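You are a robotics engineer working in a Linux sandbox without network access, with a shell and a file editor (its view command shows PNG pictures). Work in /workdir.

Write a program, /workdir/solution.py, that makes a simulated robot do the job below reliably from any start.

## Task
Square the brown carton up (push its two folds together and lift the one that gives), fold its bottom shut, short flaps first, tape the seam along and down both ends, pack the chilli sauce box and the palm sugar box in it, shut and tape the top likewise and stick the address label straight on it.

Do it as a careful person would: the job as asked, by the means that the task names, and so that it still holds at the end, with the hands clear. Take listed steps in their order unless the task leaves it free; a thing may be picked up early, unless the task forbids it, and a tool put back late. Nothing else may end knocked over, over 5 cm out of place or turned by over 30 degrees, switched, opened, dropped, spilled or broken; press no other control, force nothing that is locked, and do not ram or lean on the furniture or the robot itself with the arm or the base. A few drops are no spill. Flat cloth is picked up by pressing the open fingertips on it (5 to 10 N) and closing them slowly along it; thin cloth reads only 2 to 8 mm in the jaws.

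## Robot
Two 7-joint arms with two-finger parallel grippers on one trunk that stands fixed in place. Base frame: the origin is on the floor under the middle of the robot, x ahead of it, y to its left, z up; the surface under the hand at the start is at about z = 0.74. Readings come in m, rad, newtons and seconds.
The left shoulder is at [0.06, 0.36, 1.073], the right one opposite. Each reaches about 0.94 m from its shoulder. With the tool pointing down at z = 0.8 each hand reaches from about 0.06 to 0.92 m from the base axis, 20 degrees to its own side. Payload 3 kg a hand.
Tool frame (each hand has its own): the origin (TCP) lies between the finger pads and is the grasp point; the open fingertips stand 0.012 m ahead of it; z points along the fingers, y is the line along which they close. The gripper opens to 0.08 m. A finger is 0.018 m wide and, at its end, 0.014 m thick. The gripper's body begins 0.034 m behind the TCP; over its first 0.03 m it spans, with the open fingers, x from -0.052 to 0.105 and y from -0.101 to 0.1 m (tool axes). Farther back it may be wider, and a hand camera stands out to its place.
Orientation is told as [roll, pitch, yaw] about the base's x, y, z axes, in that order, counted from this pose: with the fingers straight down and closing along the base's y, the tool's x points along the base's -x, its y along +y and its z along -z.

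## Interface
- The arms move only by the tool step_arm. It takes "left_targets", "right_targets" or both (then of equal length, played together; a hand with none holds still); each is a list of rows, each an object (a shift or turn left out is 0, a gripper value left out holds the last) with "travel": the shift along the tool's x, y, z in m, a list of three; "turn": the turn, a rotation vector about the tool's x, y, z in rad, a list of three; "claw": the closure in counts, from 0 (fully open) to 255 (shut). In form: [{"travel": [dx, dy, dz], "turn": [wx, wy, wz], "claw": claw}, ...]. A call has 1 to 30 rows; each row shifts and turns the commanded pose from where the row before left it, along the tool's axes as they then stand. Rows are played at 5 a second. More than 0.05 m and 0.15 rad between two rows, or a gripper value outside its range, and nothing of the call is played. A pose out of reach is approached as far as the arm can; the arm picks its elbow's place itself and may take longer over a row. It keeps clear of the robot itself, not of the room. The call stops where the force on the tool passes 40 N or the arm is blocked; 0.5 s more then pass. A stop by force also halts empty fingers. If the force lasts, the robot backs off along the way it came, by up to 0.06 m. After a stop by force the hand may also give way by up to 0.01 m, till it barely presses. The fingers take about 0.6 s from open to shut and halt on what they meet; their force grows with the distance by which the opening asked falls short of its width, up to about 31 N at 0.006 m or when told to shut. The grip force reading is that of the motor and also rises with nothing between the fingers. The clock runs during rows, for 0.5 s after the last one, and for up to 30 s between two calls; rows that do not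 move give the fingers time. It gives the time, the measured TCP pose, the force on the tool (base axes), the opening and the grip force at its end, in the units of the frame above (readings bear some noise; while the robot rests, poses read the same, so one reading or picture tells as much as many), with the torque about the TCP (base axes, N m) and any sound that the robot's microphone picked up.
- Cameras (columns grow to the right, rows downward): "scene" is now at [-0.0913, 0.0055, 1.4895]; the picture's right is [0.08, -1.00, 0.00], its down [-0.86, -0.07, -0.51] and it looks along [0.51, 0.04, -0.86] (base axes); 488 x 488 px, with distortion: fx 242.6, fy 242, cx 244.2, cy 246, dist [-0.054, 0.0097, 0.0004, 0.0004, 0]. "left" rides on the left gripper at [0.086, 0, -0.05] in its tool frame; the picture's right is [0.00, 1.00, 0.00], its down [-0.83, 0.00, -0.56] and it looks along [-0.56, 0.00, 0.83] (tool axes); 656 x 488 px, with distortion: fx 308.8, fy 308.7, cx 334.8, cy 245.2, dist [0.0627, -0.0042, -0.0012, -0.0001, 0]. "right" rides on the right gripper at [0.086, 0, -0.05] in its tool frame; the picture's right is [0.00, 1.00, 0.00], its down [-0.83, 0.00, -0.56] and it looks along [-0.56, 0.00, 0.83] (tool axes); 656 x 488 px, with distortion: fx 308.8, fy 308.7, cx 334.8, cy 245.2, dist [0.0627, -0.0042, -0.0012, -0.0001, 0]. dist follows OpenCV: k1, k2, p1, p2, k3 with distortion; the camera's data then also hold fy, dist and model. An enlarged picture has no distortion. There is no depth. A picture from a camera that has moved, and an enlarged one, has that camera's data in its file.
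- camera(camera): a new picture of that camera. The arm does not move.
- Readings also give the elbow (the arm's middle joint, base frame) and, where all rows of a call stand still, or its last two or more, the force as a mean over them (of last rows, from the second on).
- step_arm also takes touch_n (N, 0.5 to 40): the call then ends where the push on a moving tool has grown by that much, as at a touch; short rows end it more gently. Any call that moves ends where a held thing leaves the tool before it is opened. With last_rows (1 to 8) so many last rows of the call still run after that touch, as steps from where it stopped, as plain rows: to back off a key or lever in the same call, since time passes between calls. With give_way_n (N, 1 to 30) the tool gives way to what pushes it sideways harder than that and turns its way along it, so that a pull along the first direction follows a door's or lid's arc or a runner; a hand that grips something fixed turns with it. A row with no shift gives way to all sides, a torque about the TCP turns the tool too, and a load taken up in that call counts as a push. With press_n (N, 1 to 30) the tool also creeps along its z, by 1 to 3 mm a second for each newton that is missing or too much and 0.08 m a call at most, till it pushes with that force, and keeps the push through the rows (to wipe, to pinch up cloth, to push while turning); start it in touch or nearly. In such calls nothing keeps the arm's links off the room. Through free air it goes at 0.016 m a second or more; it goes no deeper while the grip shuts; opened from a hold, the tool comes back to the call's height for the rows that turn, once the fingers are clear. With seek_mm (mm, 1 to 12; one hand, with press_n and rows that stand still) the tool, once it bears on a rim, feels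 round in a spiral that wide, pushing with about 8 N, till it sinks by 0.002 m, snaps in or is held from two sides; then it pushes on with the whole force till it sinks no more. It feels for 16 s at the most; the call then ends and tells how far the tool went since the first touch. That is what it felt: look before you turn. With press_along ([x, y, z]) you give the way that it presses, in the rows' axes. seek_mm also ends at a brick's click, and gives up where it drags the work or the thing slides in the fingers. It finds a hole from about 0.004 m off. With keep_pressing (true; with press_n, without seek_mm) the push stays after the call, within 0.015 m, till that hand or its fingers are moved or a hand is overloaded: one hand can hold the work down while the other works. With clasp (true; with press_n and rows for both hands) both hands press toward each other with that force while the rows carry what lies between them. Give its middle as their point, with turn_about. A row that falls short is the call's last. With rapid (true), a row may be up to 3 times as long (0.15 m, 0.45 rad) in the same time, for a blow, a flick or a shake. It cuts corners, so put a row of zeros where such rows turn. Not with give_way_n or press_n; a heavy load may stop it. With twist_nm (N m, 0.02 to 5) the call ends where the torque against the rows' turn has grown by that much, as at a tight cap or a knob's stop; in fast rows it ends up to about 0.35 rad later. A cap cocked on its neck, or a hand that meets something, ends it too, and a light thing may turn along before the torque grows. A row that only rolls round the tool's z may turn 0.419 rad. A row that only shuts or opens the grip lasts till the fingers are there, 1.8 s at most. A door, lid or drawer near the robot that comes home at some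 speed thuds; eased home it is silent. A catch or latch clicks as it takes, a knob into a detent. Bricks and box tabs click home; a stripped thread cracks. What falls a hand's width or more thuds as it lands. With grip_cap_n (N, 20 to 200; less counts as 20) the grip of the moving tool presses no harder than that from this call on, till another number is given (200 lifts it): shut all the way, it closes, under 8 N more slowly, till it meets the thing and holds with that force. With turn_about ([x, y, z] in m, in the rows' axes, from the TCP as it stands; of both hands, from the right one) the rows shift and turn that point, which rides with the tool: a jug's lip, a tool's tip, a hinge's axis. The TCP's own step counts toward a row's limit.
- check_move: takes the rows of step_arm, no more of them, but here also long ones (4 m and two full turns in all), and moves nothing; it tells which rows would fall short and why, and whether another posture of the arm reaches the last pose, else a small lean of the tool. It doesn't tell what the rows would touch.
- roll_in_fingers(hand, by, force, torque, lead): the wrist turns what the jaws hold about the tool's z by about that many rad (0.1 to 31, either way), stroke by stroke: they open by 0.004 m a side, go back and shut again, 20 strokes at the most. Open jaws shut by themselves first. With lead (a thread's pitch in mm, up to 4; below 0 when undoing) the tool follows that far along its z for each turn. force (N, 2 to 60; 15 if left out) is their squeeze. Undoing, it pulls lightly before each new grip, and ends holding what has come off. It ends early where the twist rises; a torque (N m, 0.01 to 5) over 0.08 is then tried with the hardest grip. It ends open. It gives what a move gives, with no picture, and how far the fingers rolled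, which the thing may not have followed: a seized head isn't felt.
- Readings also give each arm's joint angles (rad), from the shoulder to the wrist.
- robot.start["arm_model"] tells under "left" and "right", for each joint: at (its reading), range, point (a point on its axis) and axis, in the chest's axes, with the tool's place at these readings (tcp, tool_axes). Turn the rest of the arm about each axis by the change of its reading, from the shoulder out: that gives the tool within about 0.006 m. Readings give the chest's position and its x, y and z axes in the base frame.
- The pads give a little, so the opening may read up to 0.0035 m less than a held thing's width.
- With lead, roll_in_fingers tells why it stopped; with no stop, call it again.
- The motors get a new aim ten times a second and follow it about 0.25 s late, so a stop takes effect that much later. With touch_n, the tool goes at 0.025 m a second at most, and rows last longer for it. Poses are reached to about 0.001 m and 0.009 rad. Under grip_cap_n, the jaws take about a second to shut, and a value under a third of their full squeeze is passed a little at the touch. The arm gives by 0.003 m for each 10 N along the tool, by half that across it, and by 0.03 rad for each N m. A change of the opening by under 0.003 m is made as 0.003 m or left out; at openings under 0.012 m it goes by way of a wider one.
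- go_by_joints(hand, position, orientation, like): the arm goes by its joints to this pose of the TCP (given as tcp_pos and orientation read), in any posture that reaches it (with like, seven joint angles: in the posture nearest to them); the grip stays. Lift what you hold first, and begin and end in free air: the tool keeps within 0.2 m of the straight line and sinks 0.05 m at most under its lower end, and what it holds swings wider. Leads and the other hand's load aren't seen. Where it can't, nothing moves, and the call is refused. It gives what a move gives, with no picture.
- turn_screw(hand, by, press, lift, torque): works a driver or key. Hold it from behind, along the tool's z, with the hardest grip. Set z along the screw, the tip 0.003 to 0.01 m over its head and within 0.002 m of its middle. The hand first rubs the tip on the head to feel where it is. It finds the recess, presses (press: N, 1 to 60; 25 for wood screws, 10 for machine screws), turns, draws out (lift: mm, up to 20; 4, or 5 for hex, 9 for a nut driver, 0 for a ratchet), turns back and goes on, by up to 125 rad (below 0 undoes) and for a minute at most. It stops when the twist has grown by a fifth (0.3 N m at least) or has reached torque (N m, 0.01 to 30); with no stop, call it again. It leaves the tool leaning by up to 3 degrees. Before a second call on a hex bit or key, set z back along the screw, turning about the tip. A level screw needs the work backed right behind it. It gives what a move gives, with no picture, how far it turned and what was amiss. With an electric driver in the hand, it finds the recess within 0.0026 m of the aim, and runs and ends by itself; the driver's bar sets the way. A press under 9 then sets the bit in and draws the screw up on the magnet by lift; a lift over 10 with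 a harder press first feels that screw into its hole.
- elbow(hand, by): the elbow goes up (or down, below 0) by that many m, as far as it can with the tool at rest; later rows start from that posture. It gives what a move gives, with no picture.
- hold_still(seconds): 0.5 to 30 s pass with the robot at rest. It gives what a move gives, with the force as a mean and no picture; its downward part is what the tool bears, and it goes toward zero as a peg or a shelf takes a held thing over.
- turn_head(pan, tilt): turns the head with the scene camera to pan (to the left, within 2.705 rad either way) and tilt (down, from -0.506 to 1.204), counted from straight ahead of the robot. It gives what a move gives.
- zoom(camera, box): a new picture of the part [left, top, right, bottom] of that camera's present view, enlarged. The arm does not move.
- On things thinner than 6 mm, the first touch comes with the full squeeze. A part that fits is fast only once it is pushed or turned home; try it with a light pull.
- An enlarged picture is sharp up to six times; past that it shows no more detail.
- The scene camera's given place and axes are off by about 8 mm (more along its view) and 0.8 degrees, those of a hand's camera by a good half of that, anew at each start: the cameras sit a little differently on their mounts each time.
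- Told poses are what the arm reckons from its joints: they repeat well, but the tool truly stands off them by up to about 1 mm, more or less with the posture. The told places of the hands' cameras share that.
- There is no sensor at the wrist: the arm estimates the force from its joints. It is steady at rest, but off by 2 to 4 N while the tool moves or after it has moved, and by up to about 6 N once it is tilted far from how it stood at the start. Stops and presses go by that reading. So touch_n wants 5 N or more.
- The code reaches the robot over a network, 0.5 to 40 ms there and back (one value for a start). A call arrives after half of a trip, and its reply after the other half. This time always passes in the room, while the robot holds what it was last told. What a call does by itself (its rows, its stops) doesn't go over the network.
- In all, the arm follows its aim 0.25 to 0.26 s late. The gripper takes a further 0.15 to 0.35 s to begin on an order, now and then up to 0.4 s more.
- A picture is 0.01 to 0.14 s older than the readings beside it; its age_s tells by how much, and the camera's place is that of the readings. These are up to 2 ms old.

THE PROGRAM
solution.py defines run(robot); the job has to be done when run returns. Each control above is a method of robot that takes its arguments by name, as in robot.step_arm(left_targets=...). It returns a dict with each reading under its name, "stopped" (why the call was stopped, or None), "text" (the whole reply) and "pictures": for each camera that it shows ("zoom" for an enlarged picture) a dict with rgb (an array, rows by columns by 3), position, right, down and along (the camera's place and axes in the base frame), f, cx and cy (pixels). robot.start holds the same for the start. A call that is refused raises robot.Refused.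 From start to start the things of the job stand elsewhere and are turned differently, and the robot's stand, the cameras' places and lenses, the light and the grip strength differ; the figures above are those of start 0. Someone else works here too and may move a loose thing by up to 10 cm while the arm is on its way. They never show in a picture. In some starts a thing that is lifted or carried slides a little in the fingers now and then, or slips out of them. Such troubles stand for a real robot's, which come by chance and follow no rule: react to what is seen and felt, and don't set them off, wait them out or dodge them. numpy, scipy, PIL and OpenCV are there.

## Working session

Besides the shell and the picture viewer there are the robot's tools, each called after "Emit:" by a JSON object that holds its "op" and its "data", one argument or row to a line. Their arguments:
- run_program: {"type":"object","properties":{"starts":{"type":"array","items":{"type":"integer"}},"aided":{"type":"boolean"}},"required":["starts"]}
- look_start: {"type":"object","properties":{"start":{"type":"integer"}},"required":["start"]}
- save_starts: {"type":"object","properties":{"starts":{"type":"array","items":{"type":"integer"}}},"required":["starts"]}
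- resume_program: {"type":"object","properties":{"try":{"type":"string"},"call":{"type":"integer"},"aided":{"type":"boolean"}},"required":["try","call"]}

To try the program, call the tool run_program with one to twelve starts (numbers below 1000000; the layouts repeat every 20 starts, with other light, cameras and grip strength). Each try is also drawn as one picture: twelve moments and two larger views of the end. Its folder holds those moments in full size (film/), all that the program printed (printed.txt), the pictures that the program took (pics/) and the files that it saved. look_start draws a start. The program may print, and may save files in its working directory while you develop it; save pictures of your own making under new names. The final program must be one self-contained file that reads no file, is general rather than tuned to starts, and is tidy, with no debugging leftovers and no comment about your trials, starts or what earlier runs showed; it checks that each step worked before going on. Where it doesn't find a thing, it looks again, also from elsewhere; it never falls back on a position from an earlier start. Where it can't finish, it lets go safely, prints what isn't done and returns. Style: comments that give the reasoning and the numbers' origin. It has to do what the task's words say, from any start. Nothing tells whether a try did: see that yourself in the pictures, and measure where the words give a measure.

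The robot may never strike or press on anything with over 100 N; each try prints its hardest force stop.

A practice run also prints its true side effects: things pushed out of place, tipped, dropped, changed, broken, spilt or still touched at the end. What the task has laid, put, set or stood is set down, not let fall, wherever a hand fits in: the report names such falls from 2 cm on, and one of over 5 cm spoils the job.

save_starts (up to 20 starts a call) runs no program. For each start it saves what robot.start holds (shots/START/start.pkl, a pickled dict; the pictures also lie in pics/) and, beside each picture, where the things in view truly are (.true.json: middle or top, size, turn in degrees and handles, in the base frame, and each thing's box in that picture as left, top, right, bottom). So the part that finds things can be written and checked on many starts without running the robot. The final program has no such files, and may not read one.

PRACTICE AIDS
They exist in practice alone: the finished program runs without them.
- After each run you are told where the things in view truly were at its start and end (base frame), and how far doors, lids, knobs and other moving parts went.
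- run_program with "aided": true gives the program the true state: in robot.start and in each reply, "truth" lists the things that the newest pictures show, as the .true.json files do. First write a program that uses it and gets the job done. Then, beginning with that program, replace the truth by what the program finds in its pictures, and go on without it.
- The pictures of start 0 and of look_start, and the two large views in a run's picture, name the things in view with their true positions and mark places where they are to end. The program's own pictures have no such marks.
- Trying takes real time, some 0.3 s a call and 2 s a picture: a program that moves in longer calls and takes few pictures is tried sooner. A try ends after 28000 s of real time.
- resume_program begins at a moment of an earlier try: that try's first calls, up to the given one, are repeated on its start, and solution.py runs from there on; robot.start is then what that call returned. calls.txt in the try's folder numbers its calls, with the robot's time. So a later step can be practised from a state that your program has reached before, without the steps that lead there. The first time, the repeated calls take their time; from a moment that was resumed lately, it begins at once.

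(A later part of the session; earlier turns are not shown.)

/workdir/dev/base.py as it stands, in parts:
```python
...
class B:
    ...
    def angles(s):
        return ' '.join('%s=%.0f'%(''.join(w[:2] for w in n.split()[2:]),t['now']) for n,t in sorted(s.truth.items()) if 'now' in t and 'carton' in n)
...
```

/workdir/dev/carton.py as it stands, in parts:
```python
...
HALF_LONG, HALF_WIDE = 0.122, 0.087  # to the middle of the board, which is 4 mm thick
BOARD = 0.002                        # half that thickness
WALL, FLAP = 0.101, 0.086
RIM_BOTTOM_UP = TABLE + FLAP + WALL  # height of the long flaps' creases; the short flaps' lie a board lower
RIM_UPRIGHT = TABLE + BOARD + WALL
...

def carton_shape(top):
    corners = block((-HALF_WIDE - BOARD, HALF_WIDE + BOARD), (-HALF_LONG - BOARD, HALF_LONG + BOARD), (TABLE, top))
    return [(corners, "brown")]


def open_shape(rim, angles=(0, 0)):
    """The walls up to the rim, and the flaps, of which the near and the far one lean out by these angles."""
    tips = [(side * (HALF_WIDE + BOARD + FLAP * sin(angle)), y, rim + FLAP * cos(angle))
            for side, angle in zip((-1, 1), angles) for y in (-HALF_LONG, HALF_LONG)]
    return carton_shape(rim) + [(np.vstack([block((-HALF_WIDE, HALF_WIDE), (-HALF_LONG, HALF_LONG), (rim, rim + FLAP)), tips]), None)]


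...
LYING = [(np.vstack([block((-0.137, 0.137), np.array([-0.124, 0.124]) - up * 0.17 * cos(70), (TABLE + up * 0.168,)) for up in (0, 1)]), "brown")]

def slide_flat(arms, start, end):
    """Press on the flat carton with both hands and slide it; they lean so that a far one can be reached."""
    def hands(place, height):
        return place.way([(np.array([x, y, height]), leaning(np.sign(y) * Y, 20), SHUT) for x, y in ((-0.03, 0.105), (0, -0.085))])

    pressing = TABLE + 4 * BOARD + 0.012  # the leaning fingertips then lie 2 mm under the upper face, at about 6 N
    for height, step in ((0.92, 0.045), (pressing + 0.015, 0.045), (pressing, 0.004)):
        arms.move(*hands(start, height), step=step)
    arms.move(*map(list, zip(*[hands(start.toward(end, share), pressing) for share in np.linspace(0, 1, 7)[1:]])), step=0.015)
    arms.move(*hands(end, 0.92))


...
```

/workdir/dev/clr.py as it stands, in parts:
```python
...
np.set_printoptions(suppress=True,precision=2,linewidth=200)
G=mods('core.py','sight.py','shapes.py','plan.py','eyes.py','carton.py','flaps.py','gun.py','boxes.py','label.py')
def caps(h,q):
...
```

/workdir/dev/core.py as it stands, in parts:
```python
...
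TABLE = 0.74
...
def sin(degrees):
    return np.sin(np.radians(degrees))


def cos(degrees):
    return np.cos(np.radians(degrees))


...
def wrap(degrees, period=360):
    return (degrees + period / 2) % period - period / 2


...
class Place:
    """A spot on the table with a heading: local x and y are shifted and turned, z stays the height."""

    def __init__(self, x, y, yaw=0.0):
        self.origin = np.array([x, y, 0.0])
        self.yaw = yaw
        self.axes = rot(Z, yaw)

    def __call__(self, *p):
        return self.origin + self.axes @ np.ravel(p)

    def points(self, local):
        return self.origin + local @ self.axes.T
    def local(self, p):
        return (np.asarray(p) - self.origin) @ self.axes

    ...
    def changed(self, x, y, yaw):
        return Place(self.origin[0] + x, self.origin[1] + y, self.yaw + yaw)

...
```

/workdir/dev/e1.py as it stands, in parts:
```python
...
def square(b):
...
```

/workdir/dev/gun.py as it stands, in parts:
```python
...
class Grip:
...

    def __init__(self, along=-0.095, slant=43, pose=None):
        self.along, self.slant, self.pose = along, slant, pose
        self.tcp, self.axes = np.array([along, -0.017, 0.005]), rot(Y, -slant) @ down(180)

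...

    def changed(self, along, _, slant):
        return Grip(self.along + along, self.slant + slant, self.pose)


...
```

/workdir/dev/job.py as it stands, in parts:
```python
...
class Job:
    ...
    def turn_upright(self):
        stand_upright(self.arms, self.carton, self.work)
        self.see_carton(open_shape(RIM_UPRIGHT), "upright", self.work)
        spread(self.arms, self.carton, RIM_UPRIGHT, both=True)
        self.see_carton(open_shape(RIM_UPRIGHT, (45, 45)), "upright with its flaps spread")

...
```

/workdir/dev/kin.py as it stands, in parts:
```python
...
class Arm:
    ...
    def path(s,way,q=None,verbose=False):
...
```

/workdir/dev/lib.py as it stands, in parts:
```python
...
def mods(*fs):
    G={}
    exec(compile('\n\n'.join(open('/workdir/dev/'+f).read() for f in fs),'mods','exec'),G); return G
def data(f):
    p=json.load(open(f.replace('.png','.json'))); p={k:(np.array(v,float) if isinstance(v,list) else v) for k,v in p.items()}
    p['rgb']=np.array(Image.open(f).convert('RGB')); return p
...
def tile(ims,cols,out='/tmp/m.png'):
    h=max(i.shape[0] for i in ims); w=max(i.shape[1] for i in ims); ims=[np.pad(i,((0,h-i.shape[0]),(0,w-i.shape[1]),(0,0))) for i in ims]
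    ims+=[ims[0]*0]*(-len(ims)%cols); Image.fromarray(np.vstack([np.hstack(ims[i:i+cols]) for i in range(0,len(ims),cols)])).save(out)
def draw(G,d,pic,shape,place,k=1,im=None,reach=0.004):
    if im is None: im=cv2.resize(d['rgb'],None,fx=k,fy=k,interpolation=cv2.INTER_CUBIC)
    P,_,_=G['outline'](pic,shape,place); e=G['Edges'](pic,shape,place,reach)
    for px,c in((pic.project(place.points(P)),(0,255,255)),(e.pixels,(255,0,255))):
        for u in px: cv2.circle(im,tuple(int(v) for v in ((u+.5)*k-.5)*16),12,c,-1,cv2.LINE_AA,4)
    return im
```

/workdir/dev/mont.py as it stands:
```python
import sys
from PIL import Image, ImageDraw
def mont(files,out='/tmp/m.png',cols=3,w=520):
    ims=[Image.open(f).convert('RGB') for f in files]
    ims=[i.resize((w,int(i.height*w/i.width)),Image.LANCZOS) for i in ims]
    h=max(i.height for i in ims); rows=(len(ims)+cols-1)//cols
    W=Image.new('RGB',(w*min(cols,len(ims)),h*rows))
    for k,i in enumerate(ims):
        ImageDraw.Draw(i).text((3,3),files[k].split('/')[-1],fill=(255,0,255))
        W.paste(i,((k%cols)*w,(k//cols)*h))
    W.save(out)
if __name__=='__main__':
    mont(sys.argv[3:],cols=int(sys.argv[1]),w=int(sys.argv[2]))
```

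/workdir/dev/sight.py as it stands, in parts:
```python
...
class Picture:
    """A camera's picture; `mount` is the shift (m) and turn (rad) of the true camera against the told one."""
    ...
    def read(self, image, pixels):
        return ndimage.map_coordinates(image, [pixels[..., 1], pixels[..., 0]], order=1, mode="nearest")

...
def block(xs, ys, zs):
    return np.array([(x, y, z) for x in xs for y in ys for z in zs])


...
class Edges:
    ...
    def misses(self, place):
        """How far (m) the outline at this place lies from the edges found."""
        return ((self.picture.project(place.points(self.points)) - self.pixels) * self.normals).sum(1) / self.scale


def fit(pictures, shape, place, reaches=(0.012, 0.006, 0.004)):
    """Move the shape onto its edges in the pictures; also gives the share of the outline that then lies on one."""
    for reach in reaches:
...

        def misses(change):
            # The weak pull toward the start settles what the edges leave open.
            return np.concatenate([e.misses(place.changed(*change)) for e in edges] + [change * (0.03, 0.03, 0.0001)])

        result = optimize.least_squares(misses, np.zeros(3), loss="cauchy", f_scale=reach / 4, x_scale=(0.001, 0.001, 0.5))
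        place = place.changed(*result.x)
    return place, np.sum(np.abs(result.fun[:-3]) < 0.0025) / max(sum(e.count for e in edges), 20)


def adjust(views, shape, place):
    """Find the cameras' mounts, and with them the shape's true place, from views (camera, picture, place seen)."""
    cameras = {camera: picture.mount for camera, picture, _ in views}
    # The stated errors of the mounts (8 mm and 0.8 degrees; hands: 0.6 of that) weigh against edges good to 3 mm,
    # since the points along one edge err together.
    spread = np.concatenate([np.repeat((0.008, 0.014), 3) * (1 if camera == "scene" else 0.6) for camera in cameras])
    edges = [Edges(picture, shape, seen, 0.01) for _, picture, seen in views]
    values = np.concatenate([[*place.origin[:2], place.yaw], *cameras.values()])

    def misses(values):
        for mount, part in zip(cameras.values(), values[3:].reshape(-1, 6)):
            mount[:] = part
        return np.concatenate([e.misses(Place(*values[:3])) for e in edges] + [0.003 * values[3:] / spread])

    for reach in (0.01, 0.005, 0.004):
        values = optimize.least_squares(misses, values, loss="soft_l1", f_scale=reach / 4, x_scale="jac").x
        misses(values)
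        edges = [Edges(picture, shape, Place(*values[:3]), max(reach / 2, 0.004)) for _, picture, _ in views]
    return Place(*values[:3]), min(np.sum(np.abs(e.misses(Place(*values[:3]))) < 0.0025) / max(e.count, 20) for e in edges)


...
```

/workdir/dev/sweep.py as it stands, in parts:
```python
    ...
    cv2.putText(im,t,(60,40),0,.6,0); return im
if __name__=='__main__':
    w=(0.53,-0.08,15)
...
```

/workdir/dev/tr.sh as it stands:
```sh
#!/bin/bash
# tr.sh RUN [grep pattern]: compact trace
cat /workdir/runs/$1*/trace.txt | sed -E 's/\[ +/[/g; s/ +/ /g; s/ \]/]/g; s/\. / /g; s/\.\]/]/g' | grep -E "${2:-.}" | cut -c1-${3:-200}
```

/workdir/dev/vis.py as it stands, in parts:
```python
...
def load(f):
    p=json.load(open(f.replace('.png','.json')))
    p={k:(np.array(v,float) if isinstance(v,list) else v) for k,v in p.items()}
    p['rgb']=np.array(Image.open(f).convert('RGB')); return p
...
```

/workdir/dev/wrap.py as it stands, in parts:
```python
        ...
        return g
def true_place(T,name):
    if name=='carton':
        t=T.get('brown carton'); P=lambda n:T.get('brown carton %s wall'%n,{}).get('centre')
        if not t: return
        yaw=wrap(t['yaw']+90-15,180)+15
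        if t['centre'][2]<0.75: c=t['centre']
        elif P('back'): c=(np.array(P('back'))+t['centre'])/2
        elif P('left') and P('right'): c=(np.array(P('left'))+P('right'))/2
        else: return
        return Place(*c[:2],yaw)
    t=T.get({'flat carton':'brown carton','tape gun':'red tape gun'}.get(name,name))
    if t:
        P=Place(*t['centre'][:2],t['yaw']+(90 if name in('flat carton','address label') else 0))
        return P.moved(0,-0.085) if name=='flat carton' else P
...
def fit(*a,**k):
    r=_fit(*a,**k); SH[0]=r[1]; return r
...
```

```bash
cd /workdir/runs/088_start204; ../../dev/tr.sh 088_start204 '.' 260 | tail -16; ../../dev/tr.sh 088_start204 '^#' 120; sed -n 894p solution.py; grep -n '^154\|^153' calls.txt | cut -c1-300; rm -f /tmp/m.png; python3 /workdir/dev/mont.py 2 700 $(ls film/* | tail -1) $(ls pics/*zoom.png | tail -4 | head -2)
```

```text
141 178 go_b see_carton withdraw:220 r[0.45 -0.5 1.08] F[-1 1 0] w0.0000 q[-0.2 -0.4 -0.2 2.5 -0.1 1.1 -0.3] 
142 zoom loc locate:627 scene
# locate standing with its far flap spread carton (0.5678, -0.0816, 10.0 deg) err 11.7 -2.1 -5.0 0.68
# STEP 2 fold its bottom shut call 142
143 181 go_b shut_flaps:869 l[0.523 0.174 1.1] F[-3 -2 0] w0.0400 q[-0.9 -0.4 0.9 2.4 1.5 1.4 -2.1] 
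144 186 go_b shut_flaps:869 r[0.617 -0.357 1.1] F[0 -0 -1] w0.0000 q[-1.4 0.8 1.7 1.9 -0.8 1.4 -2.8] 
145 188 step shut_flaps:870 l[0.553 0.074 0.986] F[-1 -2 0] w0.0000 q[-0.8 0.3 1.2 2.3 1.4 0.6 -2.3] r[0.62 -0.175 1.005] F[-1 -2 1] w0.0799 q[-0.9 0.7 1.4 1.9 -0.8 1.2 -2.5] 
146 190 step shut_flaps:871 l[0.56 0.037 0.96] F[-4 3 12] w0.0000 q[-0.6 0.5 1.2 2.3 1.4 0.4 -2.3] r[0.61 -0.119 0.998] F[-0 -4 1] w0.0799 q[-0.7 0.8 1.4 1.9 -0.8 1.2 -2.4] 
147 193 step shut_flaps:872 l[0.562 0.025 0.94] F[-3 0 8] w0.0000 q[-0.6 0.6 1.1 2.2 1.4 0.4 -2.4] r[0.603 -0.076 0.94] F[0 -5 8] w0.0799 q[-0.6 0.8 1.2 1.9 -0.9 1.1 -2.3] 
148 196 step shut_flaps:881 l[0.421 -0.027 0.994] F[-3 -1 1] w0.0000 q[-0.6 -0.7 1.5 2.5 2 0.6 -1.5] 
149 199 step shut_flaps:882 l[0.492 -0.016 0.989] F[-5 -2 10] w0.0000 q[-0.9 -0.7 1.6 2.4 1.9 0.7 -1.6] 
150 202 step shut_flaps:884 r[0.68 -0.142 1.048] F[-0 -2 0] w0.0601 q[-0.6 0.6 1.2 1.7 -0.4 1.1 -1.2] 
151 204 step shut_flaps:885 l[0.512 -0.012 0.943] F[-2 -3 2] w0.0000 q[-1 -0.8 1.8 2.3 2.1 0.4 -1.4] 
152 205 step shut_flaps:892 r[0.726 -0.132 0.98] F[-1 -3 3] w0.0601 q[-0.5 0.8 1 1.5 -0.5 1.1 -1.2] 
153 208 step shut_flaps:893 r[0.64 -0.147 1.014] F[1 0 -0] w0.0601 q[-0.8 0.6 1.2 1.9 -0.4 1 -1.2] 
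154 212 step shut_flaps:894 r[0.586 -0.157 0.978] F[-0 -3 4] w0.0601 q[-0.9 0.5 1.3 2.1 -0.4 0.9 -1.1] stopped in row 14 (right hand): the force on the tool passed its limit at 50 N (the readings are from after the stop); the commanded pose is now the measured
# STEP 0 make room for the carton call 0
# find carton (0.6027, -0.2356, 0.5 deg) err -2.3 -5.6 0.5 0.88
# calibrate carton (0.6052, -0.2311, -0.2 deg) err 0.2 -1.1 -0.2 edges 0.418 0.370
# find carton (0.6053, -0.2312, -0.2 deg) err 0.3 -1.2 -0.2 0.92
# find gun (0.6258, -0.5732, 9.0 deg) err 1.4 -2.5 -1.0 0.85
# find label (0.7272, 0.1029, -0.2 deg) err 2.2 -2.1 -0.2 0.96
# find chilli (0.5061, 0.0361, -7.4 deg) err 2.2 -0.6 -0.4 0.98
# find palm (0.4925, 0.1906, 25.5 deg) err -1.6 2.4 -0.5 0.96
# work (0.5530, -0.0800, 15.0 deg)
# approach palm (0.4919, 0.1917, 25.5 deg) err -1.6 1.1 -0.5 0.86
# find carton (0.6054, -0.2312, -0.2 deg) err 0.4 -1.2 -0.2 0.92
# find gun (0.6258, -0.5732, 9.0 deg) err 1.4 -2.5 -1.0 0.87
# find label (0.7273, 0.1029, -0.2 deg) err 2.3 -2.1 -0.2 0.97
# find chilli (0.5061, 0.0361, -7.4 deg) err 2.2 -0.6 -0.4 0.98
# find palm (0.5196, 0.2986, 0.8 deg) err -3.6 1.4 0.8 0.90
# work (0.5530, -0.0800, 15.0 deg)
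# approach chilli (0.5057, 0.0364, -7.8 deg) err 1.7 -0.4 -0.8 0.92
# find carton (0.6053, -0.2312, -0.2 deg) err 0.3 -1.2 -0.2 0.92
# find gun (0.6257, -0.5731, 9.0 deg) err 1.3 -2.4 -1.0 0.88
# find label (0.7273, 0.1029, -0.2 deg) err 2.3 -2.1 -0.2 0.97
# find chilli (0.7146, 0.2510, -29.3 deg) err 3.7 -1.3 0.7 0.91
# find palm (0.5195, 0.2985, 0.8 deg) err -3.5 1.5 0.8 0.88
# work (0.5530, -0.0800, 15.0 deg)
# find carton (0.5769, -0.1640, 14.9 deg) err 0.7 -1.1 -0.1 0.85
# find gun (0.6258, -0.5732, 9.0 deg) err 1.4 -2.5 -1.0 0.88
# find label (0.7273, 0.1029, -0.2 deg) err 2.3 -2.1 -0.2 0.97
# find chilli (0.7145, 0.2510, -29.3 deg) err 3.7 -1.3 0.7 0.90
# find palm (0.5195, 0.2985, 0.8 deg) err -3.5 1.5 0.8 0.87
# work (0.5530, -0.0800, 15.0 deg)
# STEP 1 square the carton up call 96
# locate opened carton (0.5620, -0.1080, 15.0 deg) err 0.0 0.0 0.0 0.49
# locate standing on its flaps carton (0.5544, -0.0822, 14.2 deg) err 4.8 -3.0 -0.8 0.87
# locate standing with its far flap spread carton (0.5678, -0.0816, 10.0 deg) err 11.7 -2.1 -5.0 0.68
# STEP 2 fold its bottom shut call 142
    arms.go("right", carton.way(far[3:]), step=0.008)
153:153 208.4 s step_arm
154:154 211.6 s step_arm
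```

View /workdir/runs/088_start204/film.png

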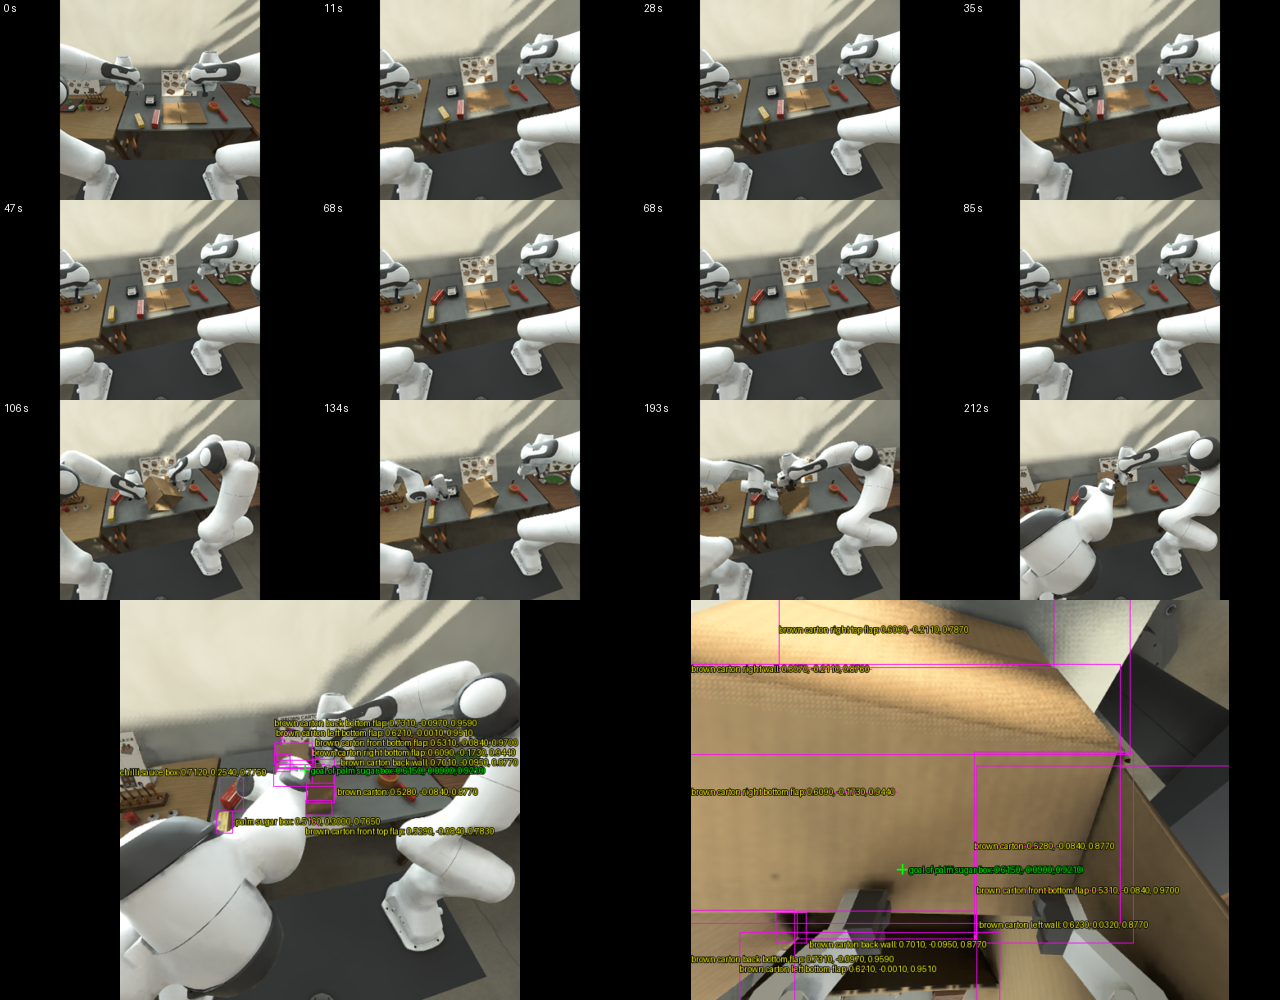

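```bash
cd /workdir/dev; cat > locset.py <<'E'
"""all locate pictures of runs, with mounts and truth"""
import sys,re; sys.path.insert(0,'/workdir/dev')
from lib import *
G=mods('core.py','sight.py','shapes.py','plan.py','eyes.py','carton.py'); globals().update({k:v for k,v in G.items() if k[0]!='_'})
src=open('/workdir/dev/wrap.py').read(); exec(src[src.index('def true_place'):src.index('def err')])
def shape_of(state,step):
    rim=RIM_BOTTOM_UP if step<4 else RIM_UPRIGHT
    if state=='opened': return LYING
    if state in('standing on its flaps','upright'): return open_shape(rim)
    if 'far flap' in state: return open_shape(rim,(0,45))
    if 'flaps spread' in state: return open_shape(rim,(45,45))
    return carton_shape(rim+BOARD)
def cases(pat):
    for run in sorted(glob.glob('/workdir/runs/'+pat)):
        try: T=pickle.load(open(run+'/truth.pkl','rb')); S=pickle.load(open(sorted(glob.glob(run+'/state*.pkl'))[-1],'rb'))
        except Exception: continue
        zs=sorted(glob.glob(run+'/pics/*_zoom.png'),key=lambda f:int(f.split('/')[-1].split('_')[0])); k=-1; step=0
        for l in open(run+'/trace.txt'):
            w=l.split()
            if len(w)>1 and w[1]=='zoom': k+=1; call=int(w[0])
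            if l.startswith('# STEP'): step=int(w[2])
            m=re.match(r'# locate (.*) carton \((.*), (.*), (.*) deg\)',l)
            if m and k<len(zs):
                Q=true_place(T[call][1],'carton') if call in T else None
                yield dict(run=run.split('/')[-1],call=call,file=zs[k],mount=S['mounts']['scene'],state=m.group(1),step=step,shape=shape_of(m.group(1),step),est=Place(*map(float,m.groups()[1:])),true=Q)
if __name__=='__main__':
    ims=[]; show=sys.argv[2].split(',') if len(sys.argv)>2 else []
    for c in cases(sys.argv[1]):
        d=data(c['file']); pic=Picture(d,c['mount']); Q=c['true'] or c['est']
        P,s=fit([pic],c['shape'],Q.changed(0.006,-0.006,2),(0.02,0.012,0.006,0.004)); tag='%s:%d'%(c['run'].split('start')[1],c['call'])
        print(tag,c['state'][:14].ljust(14),'%5.1f %5.1f %5.1f'%(*Q.local(P.origin)[:2]*1000,P.yaw-Q.yaw),'%.2f'%s,'' if c['true'] else '?')
        if tag in show: ims.append(draw(G,d,pic,c['shape'],Q))
    if ims: tile(ims,3)
E
rm -f /tmp/m.png; python3 locset.py '088*' 204:120,204:142,210:125,210:166,210:259,217:100
```

```text
204:120 opened           2.7  -4.6   0.2 0.49 
204:133 standing on it   4.8  -3.0  -0.8 0.87 
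204:142 standing with   11.7  -2.1  -5.0 0.68 
210:125 opened           3.2  -0.4   3.6 0.42 
210:138 standing on it   1.0  -2.3   0.1 0.66 
210:147 standing with    0.7  -3.1   0.3 0.56 
210:166 shut            -2.2   7.3   0.7 0.45 
210:197 shut            -4.0  -3.2  -0.5 0.64 
210:203 held shut by t  -3.9  -3.0  -0.4 0.65 
210:225 turned round    -3.5  -2.2  -1.7 0.57 
210:259 shut            -2.9  -2.2  -1.6 0.43 
210:266 held shut by t  -3.1  -2.8  -1.4 0.57 
210:286 upright         -0.0  -0.0  -0.0 0.89 ?
210:295 upright with i   0.0   0.0  -0.0 0.88 ?
210:313 upright with i  -0.0   0.0   0.0 0.88 ?
210:330 upright with i  -0.0   0.0   0.0 0.88 ?
210:349 shut             0.1   1.0  -0.4 0.55 
210:381 shut            -0.5  -0.5  -0.0 0.69 
210:388 held shut by t  -0.0  -0.0   0.0 0.72 ?
210:410 turned round    -0.1  -0.8  -0.1 0.71 
210:442 shut             0.3   0.2   0.6 0.53 
210:449 held shut by t  -0.4  -0.4   0.7 0.77 
210:461 clear of the f   0.3  -1.8   0.2 0.70 
217:101 opened           0.1  -3.2   0.5 0.52 
```

View /tmp/m.png

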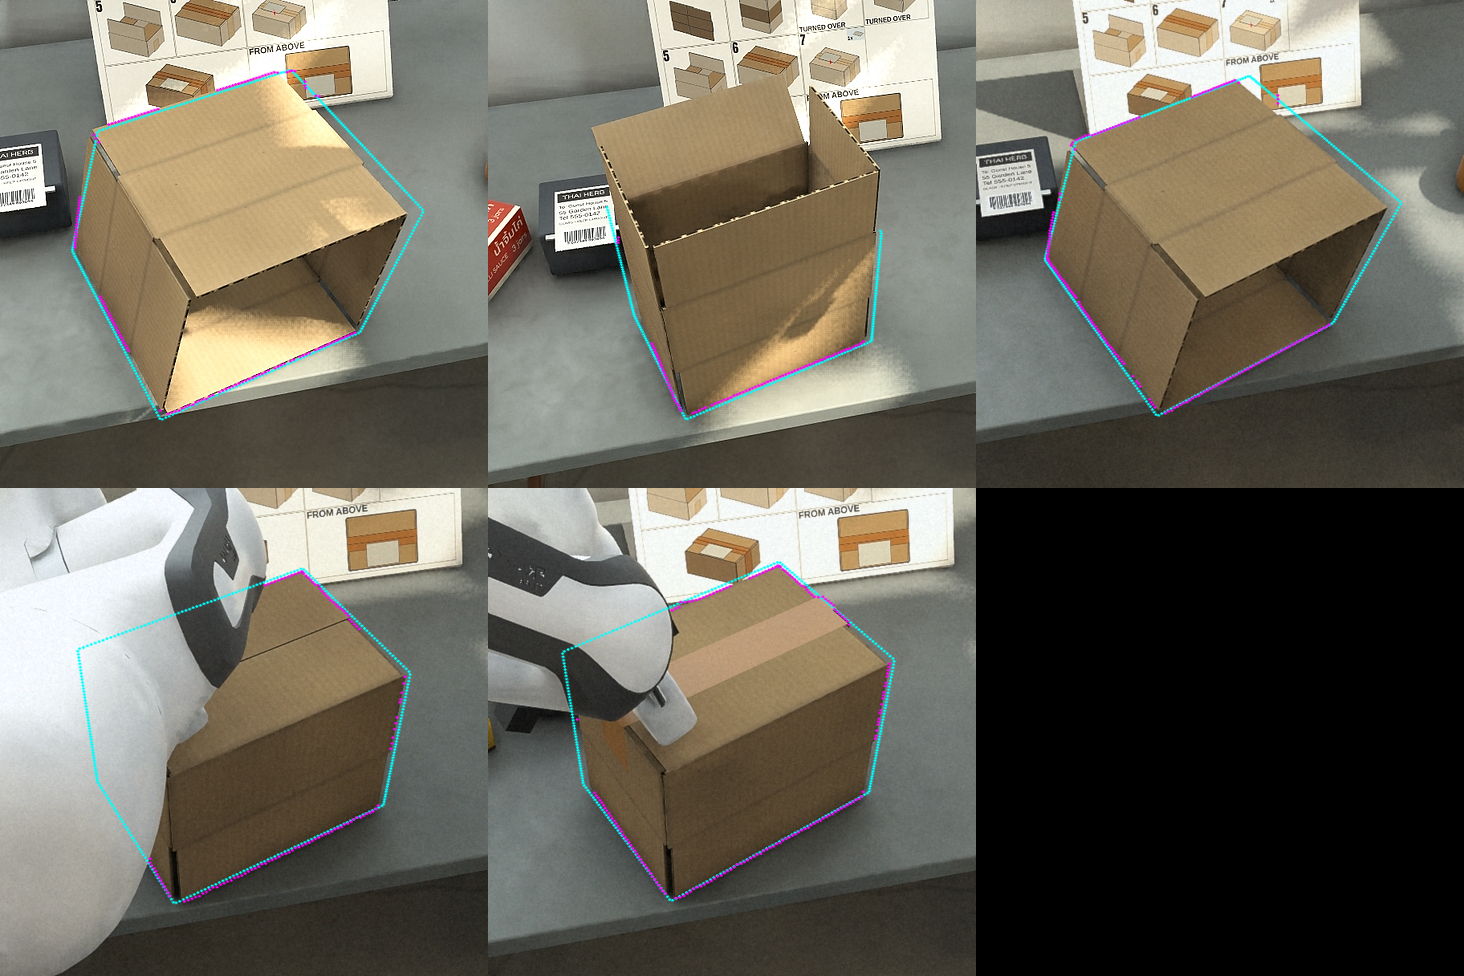

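```bash
cd /workdir/dev; python3 - <<'E'
import pickle,glob
T=pickle.load(open('/workdir/runs/088_start204/truth.pkl','rb'))
for n,t in T[142][1].items():
    if 'carton' in n: print(n,{k:v for k,v in t.items() if k not in('name','box')})
for r in sorted(glob.glob('/workdir/runs/08[0-9]*/truth.pkl')+glob.glob('/workdir/runs/07[7-9]*/truth.pkl')):
    T=pickle.load(open(r,'rb')); o=[]
    for k,(tag,t) in T.items():
        w=t.get('brown carton left wall') or t.get('brown carton right wall')
        if 'locate' in tag and w: o.append((k,[v for kk,v in w.items() if kk in('angle','position','turned_to','at','value')] or w))
    print(r.split('/')[-2],str(o)[:500])
E
```

```text
brown carton {'centre': [0.471, -0.101, 0.876], 'size': [0.24, 0.101, 0.004], 'yaw': -75.0, 'tilt': 90, 'foot_top_z': [0.826, 0.927]}
brown carton inside {'top': [0.555, -0.079, 0.921], 'size': [0.228, 0.158], 'yaw': -75.0}
brown carton left bottom flap {'centre': [0.525, 0.035, 0.966], 'handles': [[0.551, 0.041, 1.001]], 'moves': 'turns', 'axis': [0.98, 0.21, 0.0], 'pivot': [0.525, 0.035, 0.923], 'now': 0.0, 'shut_open': [90.0, 0.0]}
brown carton right bottom flap {'centre': [0.586, -0.2, 0.966], 'handles': [[0.56, -0.206, 1.001]], 'moves': 'turns', 'axis': [-0.98, -0.21, 0.0], 'pivot': [0.586, -0.2, 0.923], 'now': 0.0, 'shut_open': [90.0, 0.0]}
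brown carton left wall {'centre': [0.525, 0.035, 0.876], 'moves': 'turns', 'axis': [0.0, 0.0, 1.0], 'pivot': [0.608, 0.052, 0.876], 'now': 87.4, 'shut_open': [90.0, 0.0]}
brown carton right wall {'centre': [0.587, -0.2, 0.876], 'moves': 'turns', 'axis': [0.0, 0.0, 1.0], 'pivot': [0.503, -0.216, 0.876], 'now': 87.4, 'shut_open': [90.0, 0.0]}
brown carton front bottom flap {'centre': [0.47, -0.101, 0.97], 'handles': [[0.46, -0.063, 1.005]], 'moves': 'turns', 'axis': [-0.25, 0.97, 0.0], 'pivot': [0.471, -0.101, 0.927], 'now': -0.4, 'shut_open': [90.0, 0.0]}
brown carton left top flap {'centre': [0.525, 0.035, 0.787], 'handles': [[0.525, 0.035, 0.752]], 'moves': 'turns', 'axis': [-0.98, -0.21, 0.0], 'pivot': [0.525, 0.035, 0.83], 'now': 0.0, 'shut_open': [90.0, 0.0]}
brown carton right top flap {'centre': [0.586, -0.2, 0.787], 'handles': [[0.586, -0.2, 0.752]], 'moves': 'turns', 'axis': [0.98, 0.21, 0.0], 'pivot': [0.586, -0.2, 0.83], 'now': 0.0, 'shut_open': [90.0, 0.0]}
077_start24 []
078_start24 [(117, {'name': 'brown carton left wall', 'centre': [0.535, -0.019, 0.824], 'moves': 'turns', 'axis': [-0.97, -0.25, 0.0], 'pivot': [0.543, -0.048, 0.904], 'now': 70.2, 'shut_open': [90.0, 0.0]})]
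079_start24 [(117, {'name': 'brown carton left wall', 'centre': [0.536, -0.013, 0.826], 'moves': 'turns', 'axis': [-0.97, -0.25, 0.0], 'pivot': [0.543, -0.038, 0.906], 'now': 73.1, 'shut_open': [90.0, 0.0]}), (130, {'name': 'brown carton left wall', 'centre': [0.516, 0.036, 0.876], 'moves': 'turns', 'axis': [0.0, 0.0, 1.0], 'pivot': [0.599, 0.056, 0.876], 'now': 89.8, 'shut_open': [90.0, 0.0]}), (139, {'name': 'brown carton left wall', 'centre': [0.519, 0.035, 0.876], 'moves': 'turns', 'axis': [0.0, 0.0, 1.
081_start24 [(160, {'name': 'brown carton left wall', 'centre': [0.524, 0.036, 0.876], 'moves': 'turns', 'axis': [0.0, 0.0, 1.0], 'pivot': [0.608, 0.048, 0.876], 'now': 87.9, 'shut_open': [90.0, 0.0]})]
082_start24 [(197, {'name': 'brown carton left wall', 'centre': [0.522, 0.036, 0.876], 'moves': 'turns', 'axis': [0.0, 0.0, 1.0], 'pivot': [0.606, 0.049, 0.876], 'now': 87.8, 'shut_open': [90.0, 0.0]}), (219, {'name': 'brown carton left wall', 'centre': [0.591, -0.195, 0.876], 'moves': 'turns', 'axis': [0.0, 0.0, 1.0], 'pivot': [0.509, -0.216, 0.876], 'now': 87.8, 'shut_open': [90.0, 0.0]}), (255, {'name': 'brown carton left wall', 'centre': [0.592, -0.195, 0.876], 'moves': 'turns', 'axis': [0.0, 0.0, 1.0],
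083_start24 [(277, {'name': 'brown carton left wall', 'centre': [0.582, -0.199, 0.793], 'moves': 'turns', 'axis': [0.0, 0.0, -1.0], 'pivot': [0.663, -0.173, 0.793], 'now': 87.8, 'shut_open': [90.0, 0.0]}), (286, {'name': 'brown carton left wall', 'centre': [0.588, -0.197, 0.793], 'moves': 'turns', 'axis': [0.0, 0.0, -1.0], 'pivot': [0.669, -0.171, 0.793], 'now': 87.8, 'shut_open': [90.0, 0.0]}), (302, {'name': 'brown carton left wall', 'centre': [0.591, -0.197, 0.793], 'moves': 'turns', 'axis': [0.0, 0.0, -
084_start24 []
085_start24 []
086_start4 []
087_start4 []
088_start204 [(120, {'name': 'brown carton left wall', 'centre': [0.536, -0.012, 0.826], 'moves': 'turns', 'axis': [-0.96, -0.26, 0.0], 'pivot': [0.542, -0.034, 0.908], 'now': 75.3, 'shut_open': [90.0, 0.0]}), (133, {'name': 'brown carton left wall', 'centre': [0.518, 0.037, 0.876], 'moves': 'turns', 'axis': [0.0, 0.0, 1.0], 'pivot': [0.601, 0.057, 0.876], 'now': 90.2, 'shut_open': [90.0, 0.0]}), (142, {'name': 'brown carton left wall', 'centre': [0.525, 0.035, 0.876], 'moves': 'turns', 'axis': [0.0, 0.0, 1.
088_start210 [(125, {'name': 'brown carton right wall', 'centre': [0.612, -0.324, 0.825], 'moves': 'turns', 'axis': [-0.94, -0.34, 0.0], 'pivot': [0.604, -0.301, 0.743], 'now': 74.8, 'shut_open': [90.0, 0.0]}), (138, {'name': 'brown carton left wall', 'centre': [0.505, -0.048, 0.876], 'moves': 'turns', 'axis': [0.0, 0.0, 1.0], 'pivot': [0.586, -0.021, 0.876], 'now': 89.8, 'shut_open': [90.0, 0.0]}), (147, {'name': 'brown carton left wall', 'centre': [0.505, -0.049, 0.876], 'moves': 'turns', 'axis': [0.0, 0.0
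088_start217 [(101, {'name': 'brown carton left wall', 'centre': [0.481, -0.142, 0.826], 'moves': 'turns', 'axis': [-0.94, -0.34, 0.0], 'pivot': [0.49, -0.166, 0.907], 'now': 74.1, 'shut_open': [90.0, 0.0]})]
088_start219 []
```

```bash
cd /workdir/dev; python3 - <<'E'
s=open('core.py').read()
s=s.replace('''    """A spot on the table with a heading: local x and y are shifted and turned, z stays the height."""

''','''    """A spot on the table with a heading: local x and y are shifted and turned, z stays the height."""
    SLACK = np.array([0.001, 0.001, 0.3])  # changes of about the same weight in a fit

''')
open('core.py','w').write(s)
s=open('sight.py').read()
a=s.index('        def misses(change):'); b=s.index('def adjust')
s=s[:a]+'''        def misses(change):
            # The weak pull toward the start settles what the edges leave open.
            return np.concatenate([e.misses(place.changed(*change * place.SLACK)) for e in edges] + [3e-5 * change])

        place = place.changed(*optimize.least_squares(misses, 0 * place.SLACK, loss="cauchy", f_scale=reach / 4).x * place.SLACK)
    return place, sum(e.hits(place) for e in edges) / max(sum(e.count for e in edges), 20)


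'''+s[b:]
s=s.replace('''* self.normals).sum(1) / self.scale
''','''* self.normals).sum(1) / self.scale

    def hits(self, place):
        return np.sum(np.abs(self.misses(place)) < 0.0025)
''')
s=s.replace("min(np.sum(np.abs(e.misses(Place(*values[:3]))) < 0.0025) / max(e.count, 20) for e in edges)","min(e.hits(Place(*values[:3])) / max(e.count, 20) for e in edges)")
open('sight.py','w').write(s)
s=open('gun.py').read()
s=s.replace('''    """

    def __init__(self, along=-0.095''','''    """
    SLACK = np.array([0.001, 0.3])

    def __init__(self, along=-0.095''').replace("def changed(self, along, _, slant)","def changed(self, along, slant)")
open('gun.py','w').write(s)
s=open('carton.py').read()
a=s.index('def carton_shape'); b=s.index('def slide_flat')
s=s[:a]+'''class Sleeve(Place):
    """The carton's place, with its short walls `skew` degrees out of square: against x, or as it lies against z."""
    SLACK = np.array([0.001, 0.001, 0.3, 0.1])

    def __init__(self, place, skew=0.0, lying=False):
        super().__init__(*place.origin[:2], place.yaw)
        self.skew, self.lying = skew, lying

    def points(self, local):
        lever = local[..., 2:] - TABLE if self.lying else local[..., :1]
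        return super().points(local - lever * sin(self.skew) * Y)

    def changed(self, x, y, yaw, skew=0.0):
        return Sleeve(super().changed(x, y, yaw), self.skew + skew, self.lying)


def walls(low, high):
    """The corners of the walls' outer faces; the creases lie on the inner ones, so each edge has a notch."""
    return np.vstack([block((-HALF_WIDE - BOARD, HALF_WIDE + BOARD), (-0.119, 0.119), (low, high)),
                      block((-0.084, 0.084), (-HALF_LONG - BOARD, HALF_LONG + BOARD), (low + 2 * BOARD, high - 2 * BOARD))])


def foot(rim):
    return TABLE + 2 * BOARD * (rim == RIM_UPRIGHT)


def flap_tips(rim, angles):
    return np.array([(side * (HALF_WIDE + FLAP * sin(angle)), y, rim + FLAP * cos(angle))
                     for side, angle in zip((-1, 1), angles) for y in (-0.1175, 0.1175)])


def shut_shape(rim):
    lids = block((-0.085, 0.085), (-0.1175, 0.1175), (TABLE, rim + BOARD))
    return [(np.vstack([walls(foot(rim), rim - BOARD), lids]), "brown")]


def open_shape(rim, angles=(0, 0)):
    """The walls up to the rim, and the flaps, of which the near and the far one lean out by these angles."""
    flaps = np.vstack([walls(rim - 2 * BOARD, rim + FLAP)[8:], walls(rim - 2 * BOARD, rim)[:8], flap_tips(rim, angles)])
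    return [(walls(foot(rim), rim), "brown"), (flaps, None)]


# Let go after squaring, the sleeve springs back by 15 to 20 degrees; the clasp for turning it then sets it square.
LYING = [(np.vstack([block((-0.137, 0.137), (-0.1175, 0.1175), (TABLE, TABLE + 0.171)),
                     block((-0.133, 0.133), (-0.124, 0.124), (TABLE + 0.006, TABLE + 0.165))]), "brown")]


'''+s[b:]
open('carton.py','w').write(s)
s=open('locset.py').read()
s=s.replace("carton_shape(rim+BOARD)","shut_shape(rim)")
s=s.replace("yield dict(","""W=[t['now'] for n,t in T.get(call,(0,{}))[1].items() if n in('brown carton left wall','brown carton right wall')]
                if Q and m.group(1)!='opened':
                    L,R=[T[call][1].get('brown carton %s wall'%n) for n in('left','right')]
                    if L and R:
                        v=np.array(L['centre'])-R['centre']; Q=Place(*(np.array(L['centre'])+R['centre'])[:2]/2,wrap(np.degrees(np.arctan2(-v[0],v[1]))-15,180)+15)
                yield dict(skew=90-W[0] if W else 0,""")
s=s.replace("P,s=fit([pic],c['shape'],Q.changed(0.006,-0.006,2),","ly=c['state']=='opened'; P,s=fit([pic],c['shape'],Sleeve(Q.changed(0.006,-0.006,2),17 if ly else 0,ly),")
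s=s.replace("'%.2f'%s,","'skew %.1f/%.1f'%(P.skew,c['skew']),'%.2f'%s,").replace("c['shape'],Q))","c['shape'],P))")
open('locset.py','w').write(s)
E
rm -f /tmp/m.png; python3 locset.py '0[78]*' 204:120,204:142,210:147,210:166,210:259,210:295
```

```text
24:117 opened           4.2  -7.3   2.0 skew 17.0/16.9 0.00 
24:130 standing on it  21.2 -30.0   1.5 skew 1.4/0.2 0.29 
24:139 standing with   -1.2   0.6   0.1 skew 0.5/1.5 0.98 
24:160 shut             4.7  -1.0   3.7 skew 2.2/2.1 0.71 
24:197 held shut by t   1.5  -1.3   0.4 skew 2.8/2.2 0.88 
24:219 turned round    -7.6  -3.7  -4.6 skew 2.5/2.2 0.94 
24:255 held shut by t   2.4  -2.0  -0.1 skew 2.2/2.2 0.95 
24:277 upright          5.6  -2.5   2.6 skew 3.1/2.2 0.97 
24:286 upright with i  -5.7  -0.9  -0.1 skew -1.7/2.2 1.00 
24:302 upright with i   4.3  -7.3   2.0 skew 0.0/2.2 0.00 
24:318 upright with i   4.3  -7.3   2.0 skew 0.0/2.2 0.00 
24:337 shut            -5.5   2.8   0.6 skew -1.8/2.2 0.80 
204:120 opened           2.3  -1.9  -0.0 skew 14.8/14.7 0.83 
204:133 standing on it   4.5  -2.8  -0.5 skew -0.1/-0.2 0.99 
204:142 standing with    4.0  -2.2  -0.3 skew 2.6/2.6 0.98 
210:125 opened          -0.6   0.3   0.6 skew 14.9/15.2 0.85 
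210:138 standing on it   0.7  -1.3   0.3 skew 0.7/0.2 0.97 
210:147 standing with    0.6  -1.4   0.7 skew 2.0/1.4 0.94 
210:166 shut            -2.6  -1.1   0.8 skew 2.5/1.8 0.59 
210:197 shut            -1.8  -1.5   0.6 skew 2.3/1.8 0.94 
210:203 held shut by t  -1.8  -1.3   0.6 skew 2.4/1.8 0.95 
210:225 turned round    -0.2  -1.2   0.4 skew 2.1/1.8 0.94 
210:259 shut            -0.9  -1.1   0.5 skew 2.3/1.8 0.78 
210:266 held shut by t  -1.0  -1.3   0.3 skew 2.1/1.8 0.95 
210:286 upright         -2.6   0.7   0.0 skew -1.1/1.8 1.00 ?
210:295 upright with i  -2.4   0.9   0.0 skew -1.2/1.8 1.00 ?
210:313 upright with i  -2.5   0.8   0.2 skew -1.2/1.8 1.00 ?
210:330 upright with i  -2.4   0.9   0.1 skew -1.1/1.8 1.00 ?
210:349 shut            -2.5  -0.6   0.8 skew -1.1/1.8 0.72 
210:381 shut            -1.9  -0.6   0.5 skew -1.4/1.8 0.92 
210:388 held shut by t  -1.4  -0.2   0.4 skew -1.3/1.8 0.91 ?
210:410 turned round    -1.4  -1.0   0.2 skew -1.3/1.8 0.92 
210:442 shut            -2.1  -0.9   0.9 skew -1.3/1.8 0.75 
210:449 held shut by t  -1.8  -0.9   1.2 skew -1.3/1.8 0.91 
210:461 clear of the f  -1.0  -1.1   0.4 skew -1.3/1.8 0.90 
217:101 opened          -0.4   0.1   0.1 skew 16.3/15.9 0.86 
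```

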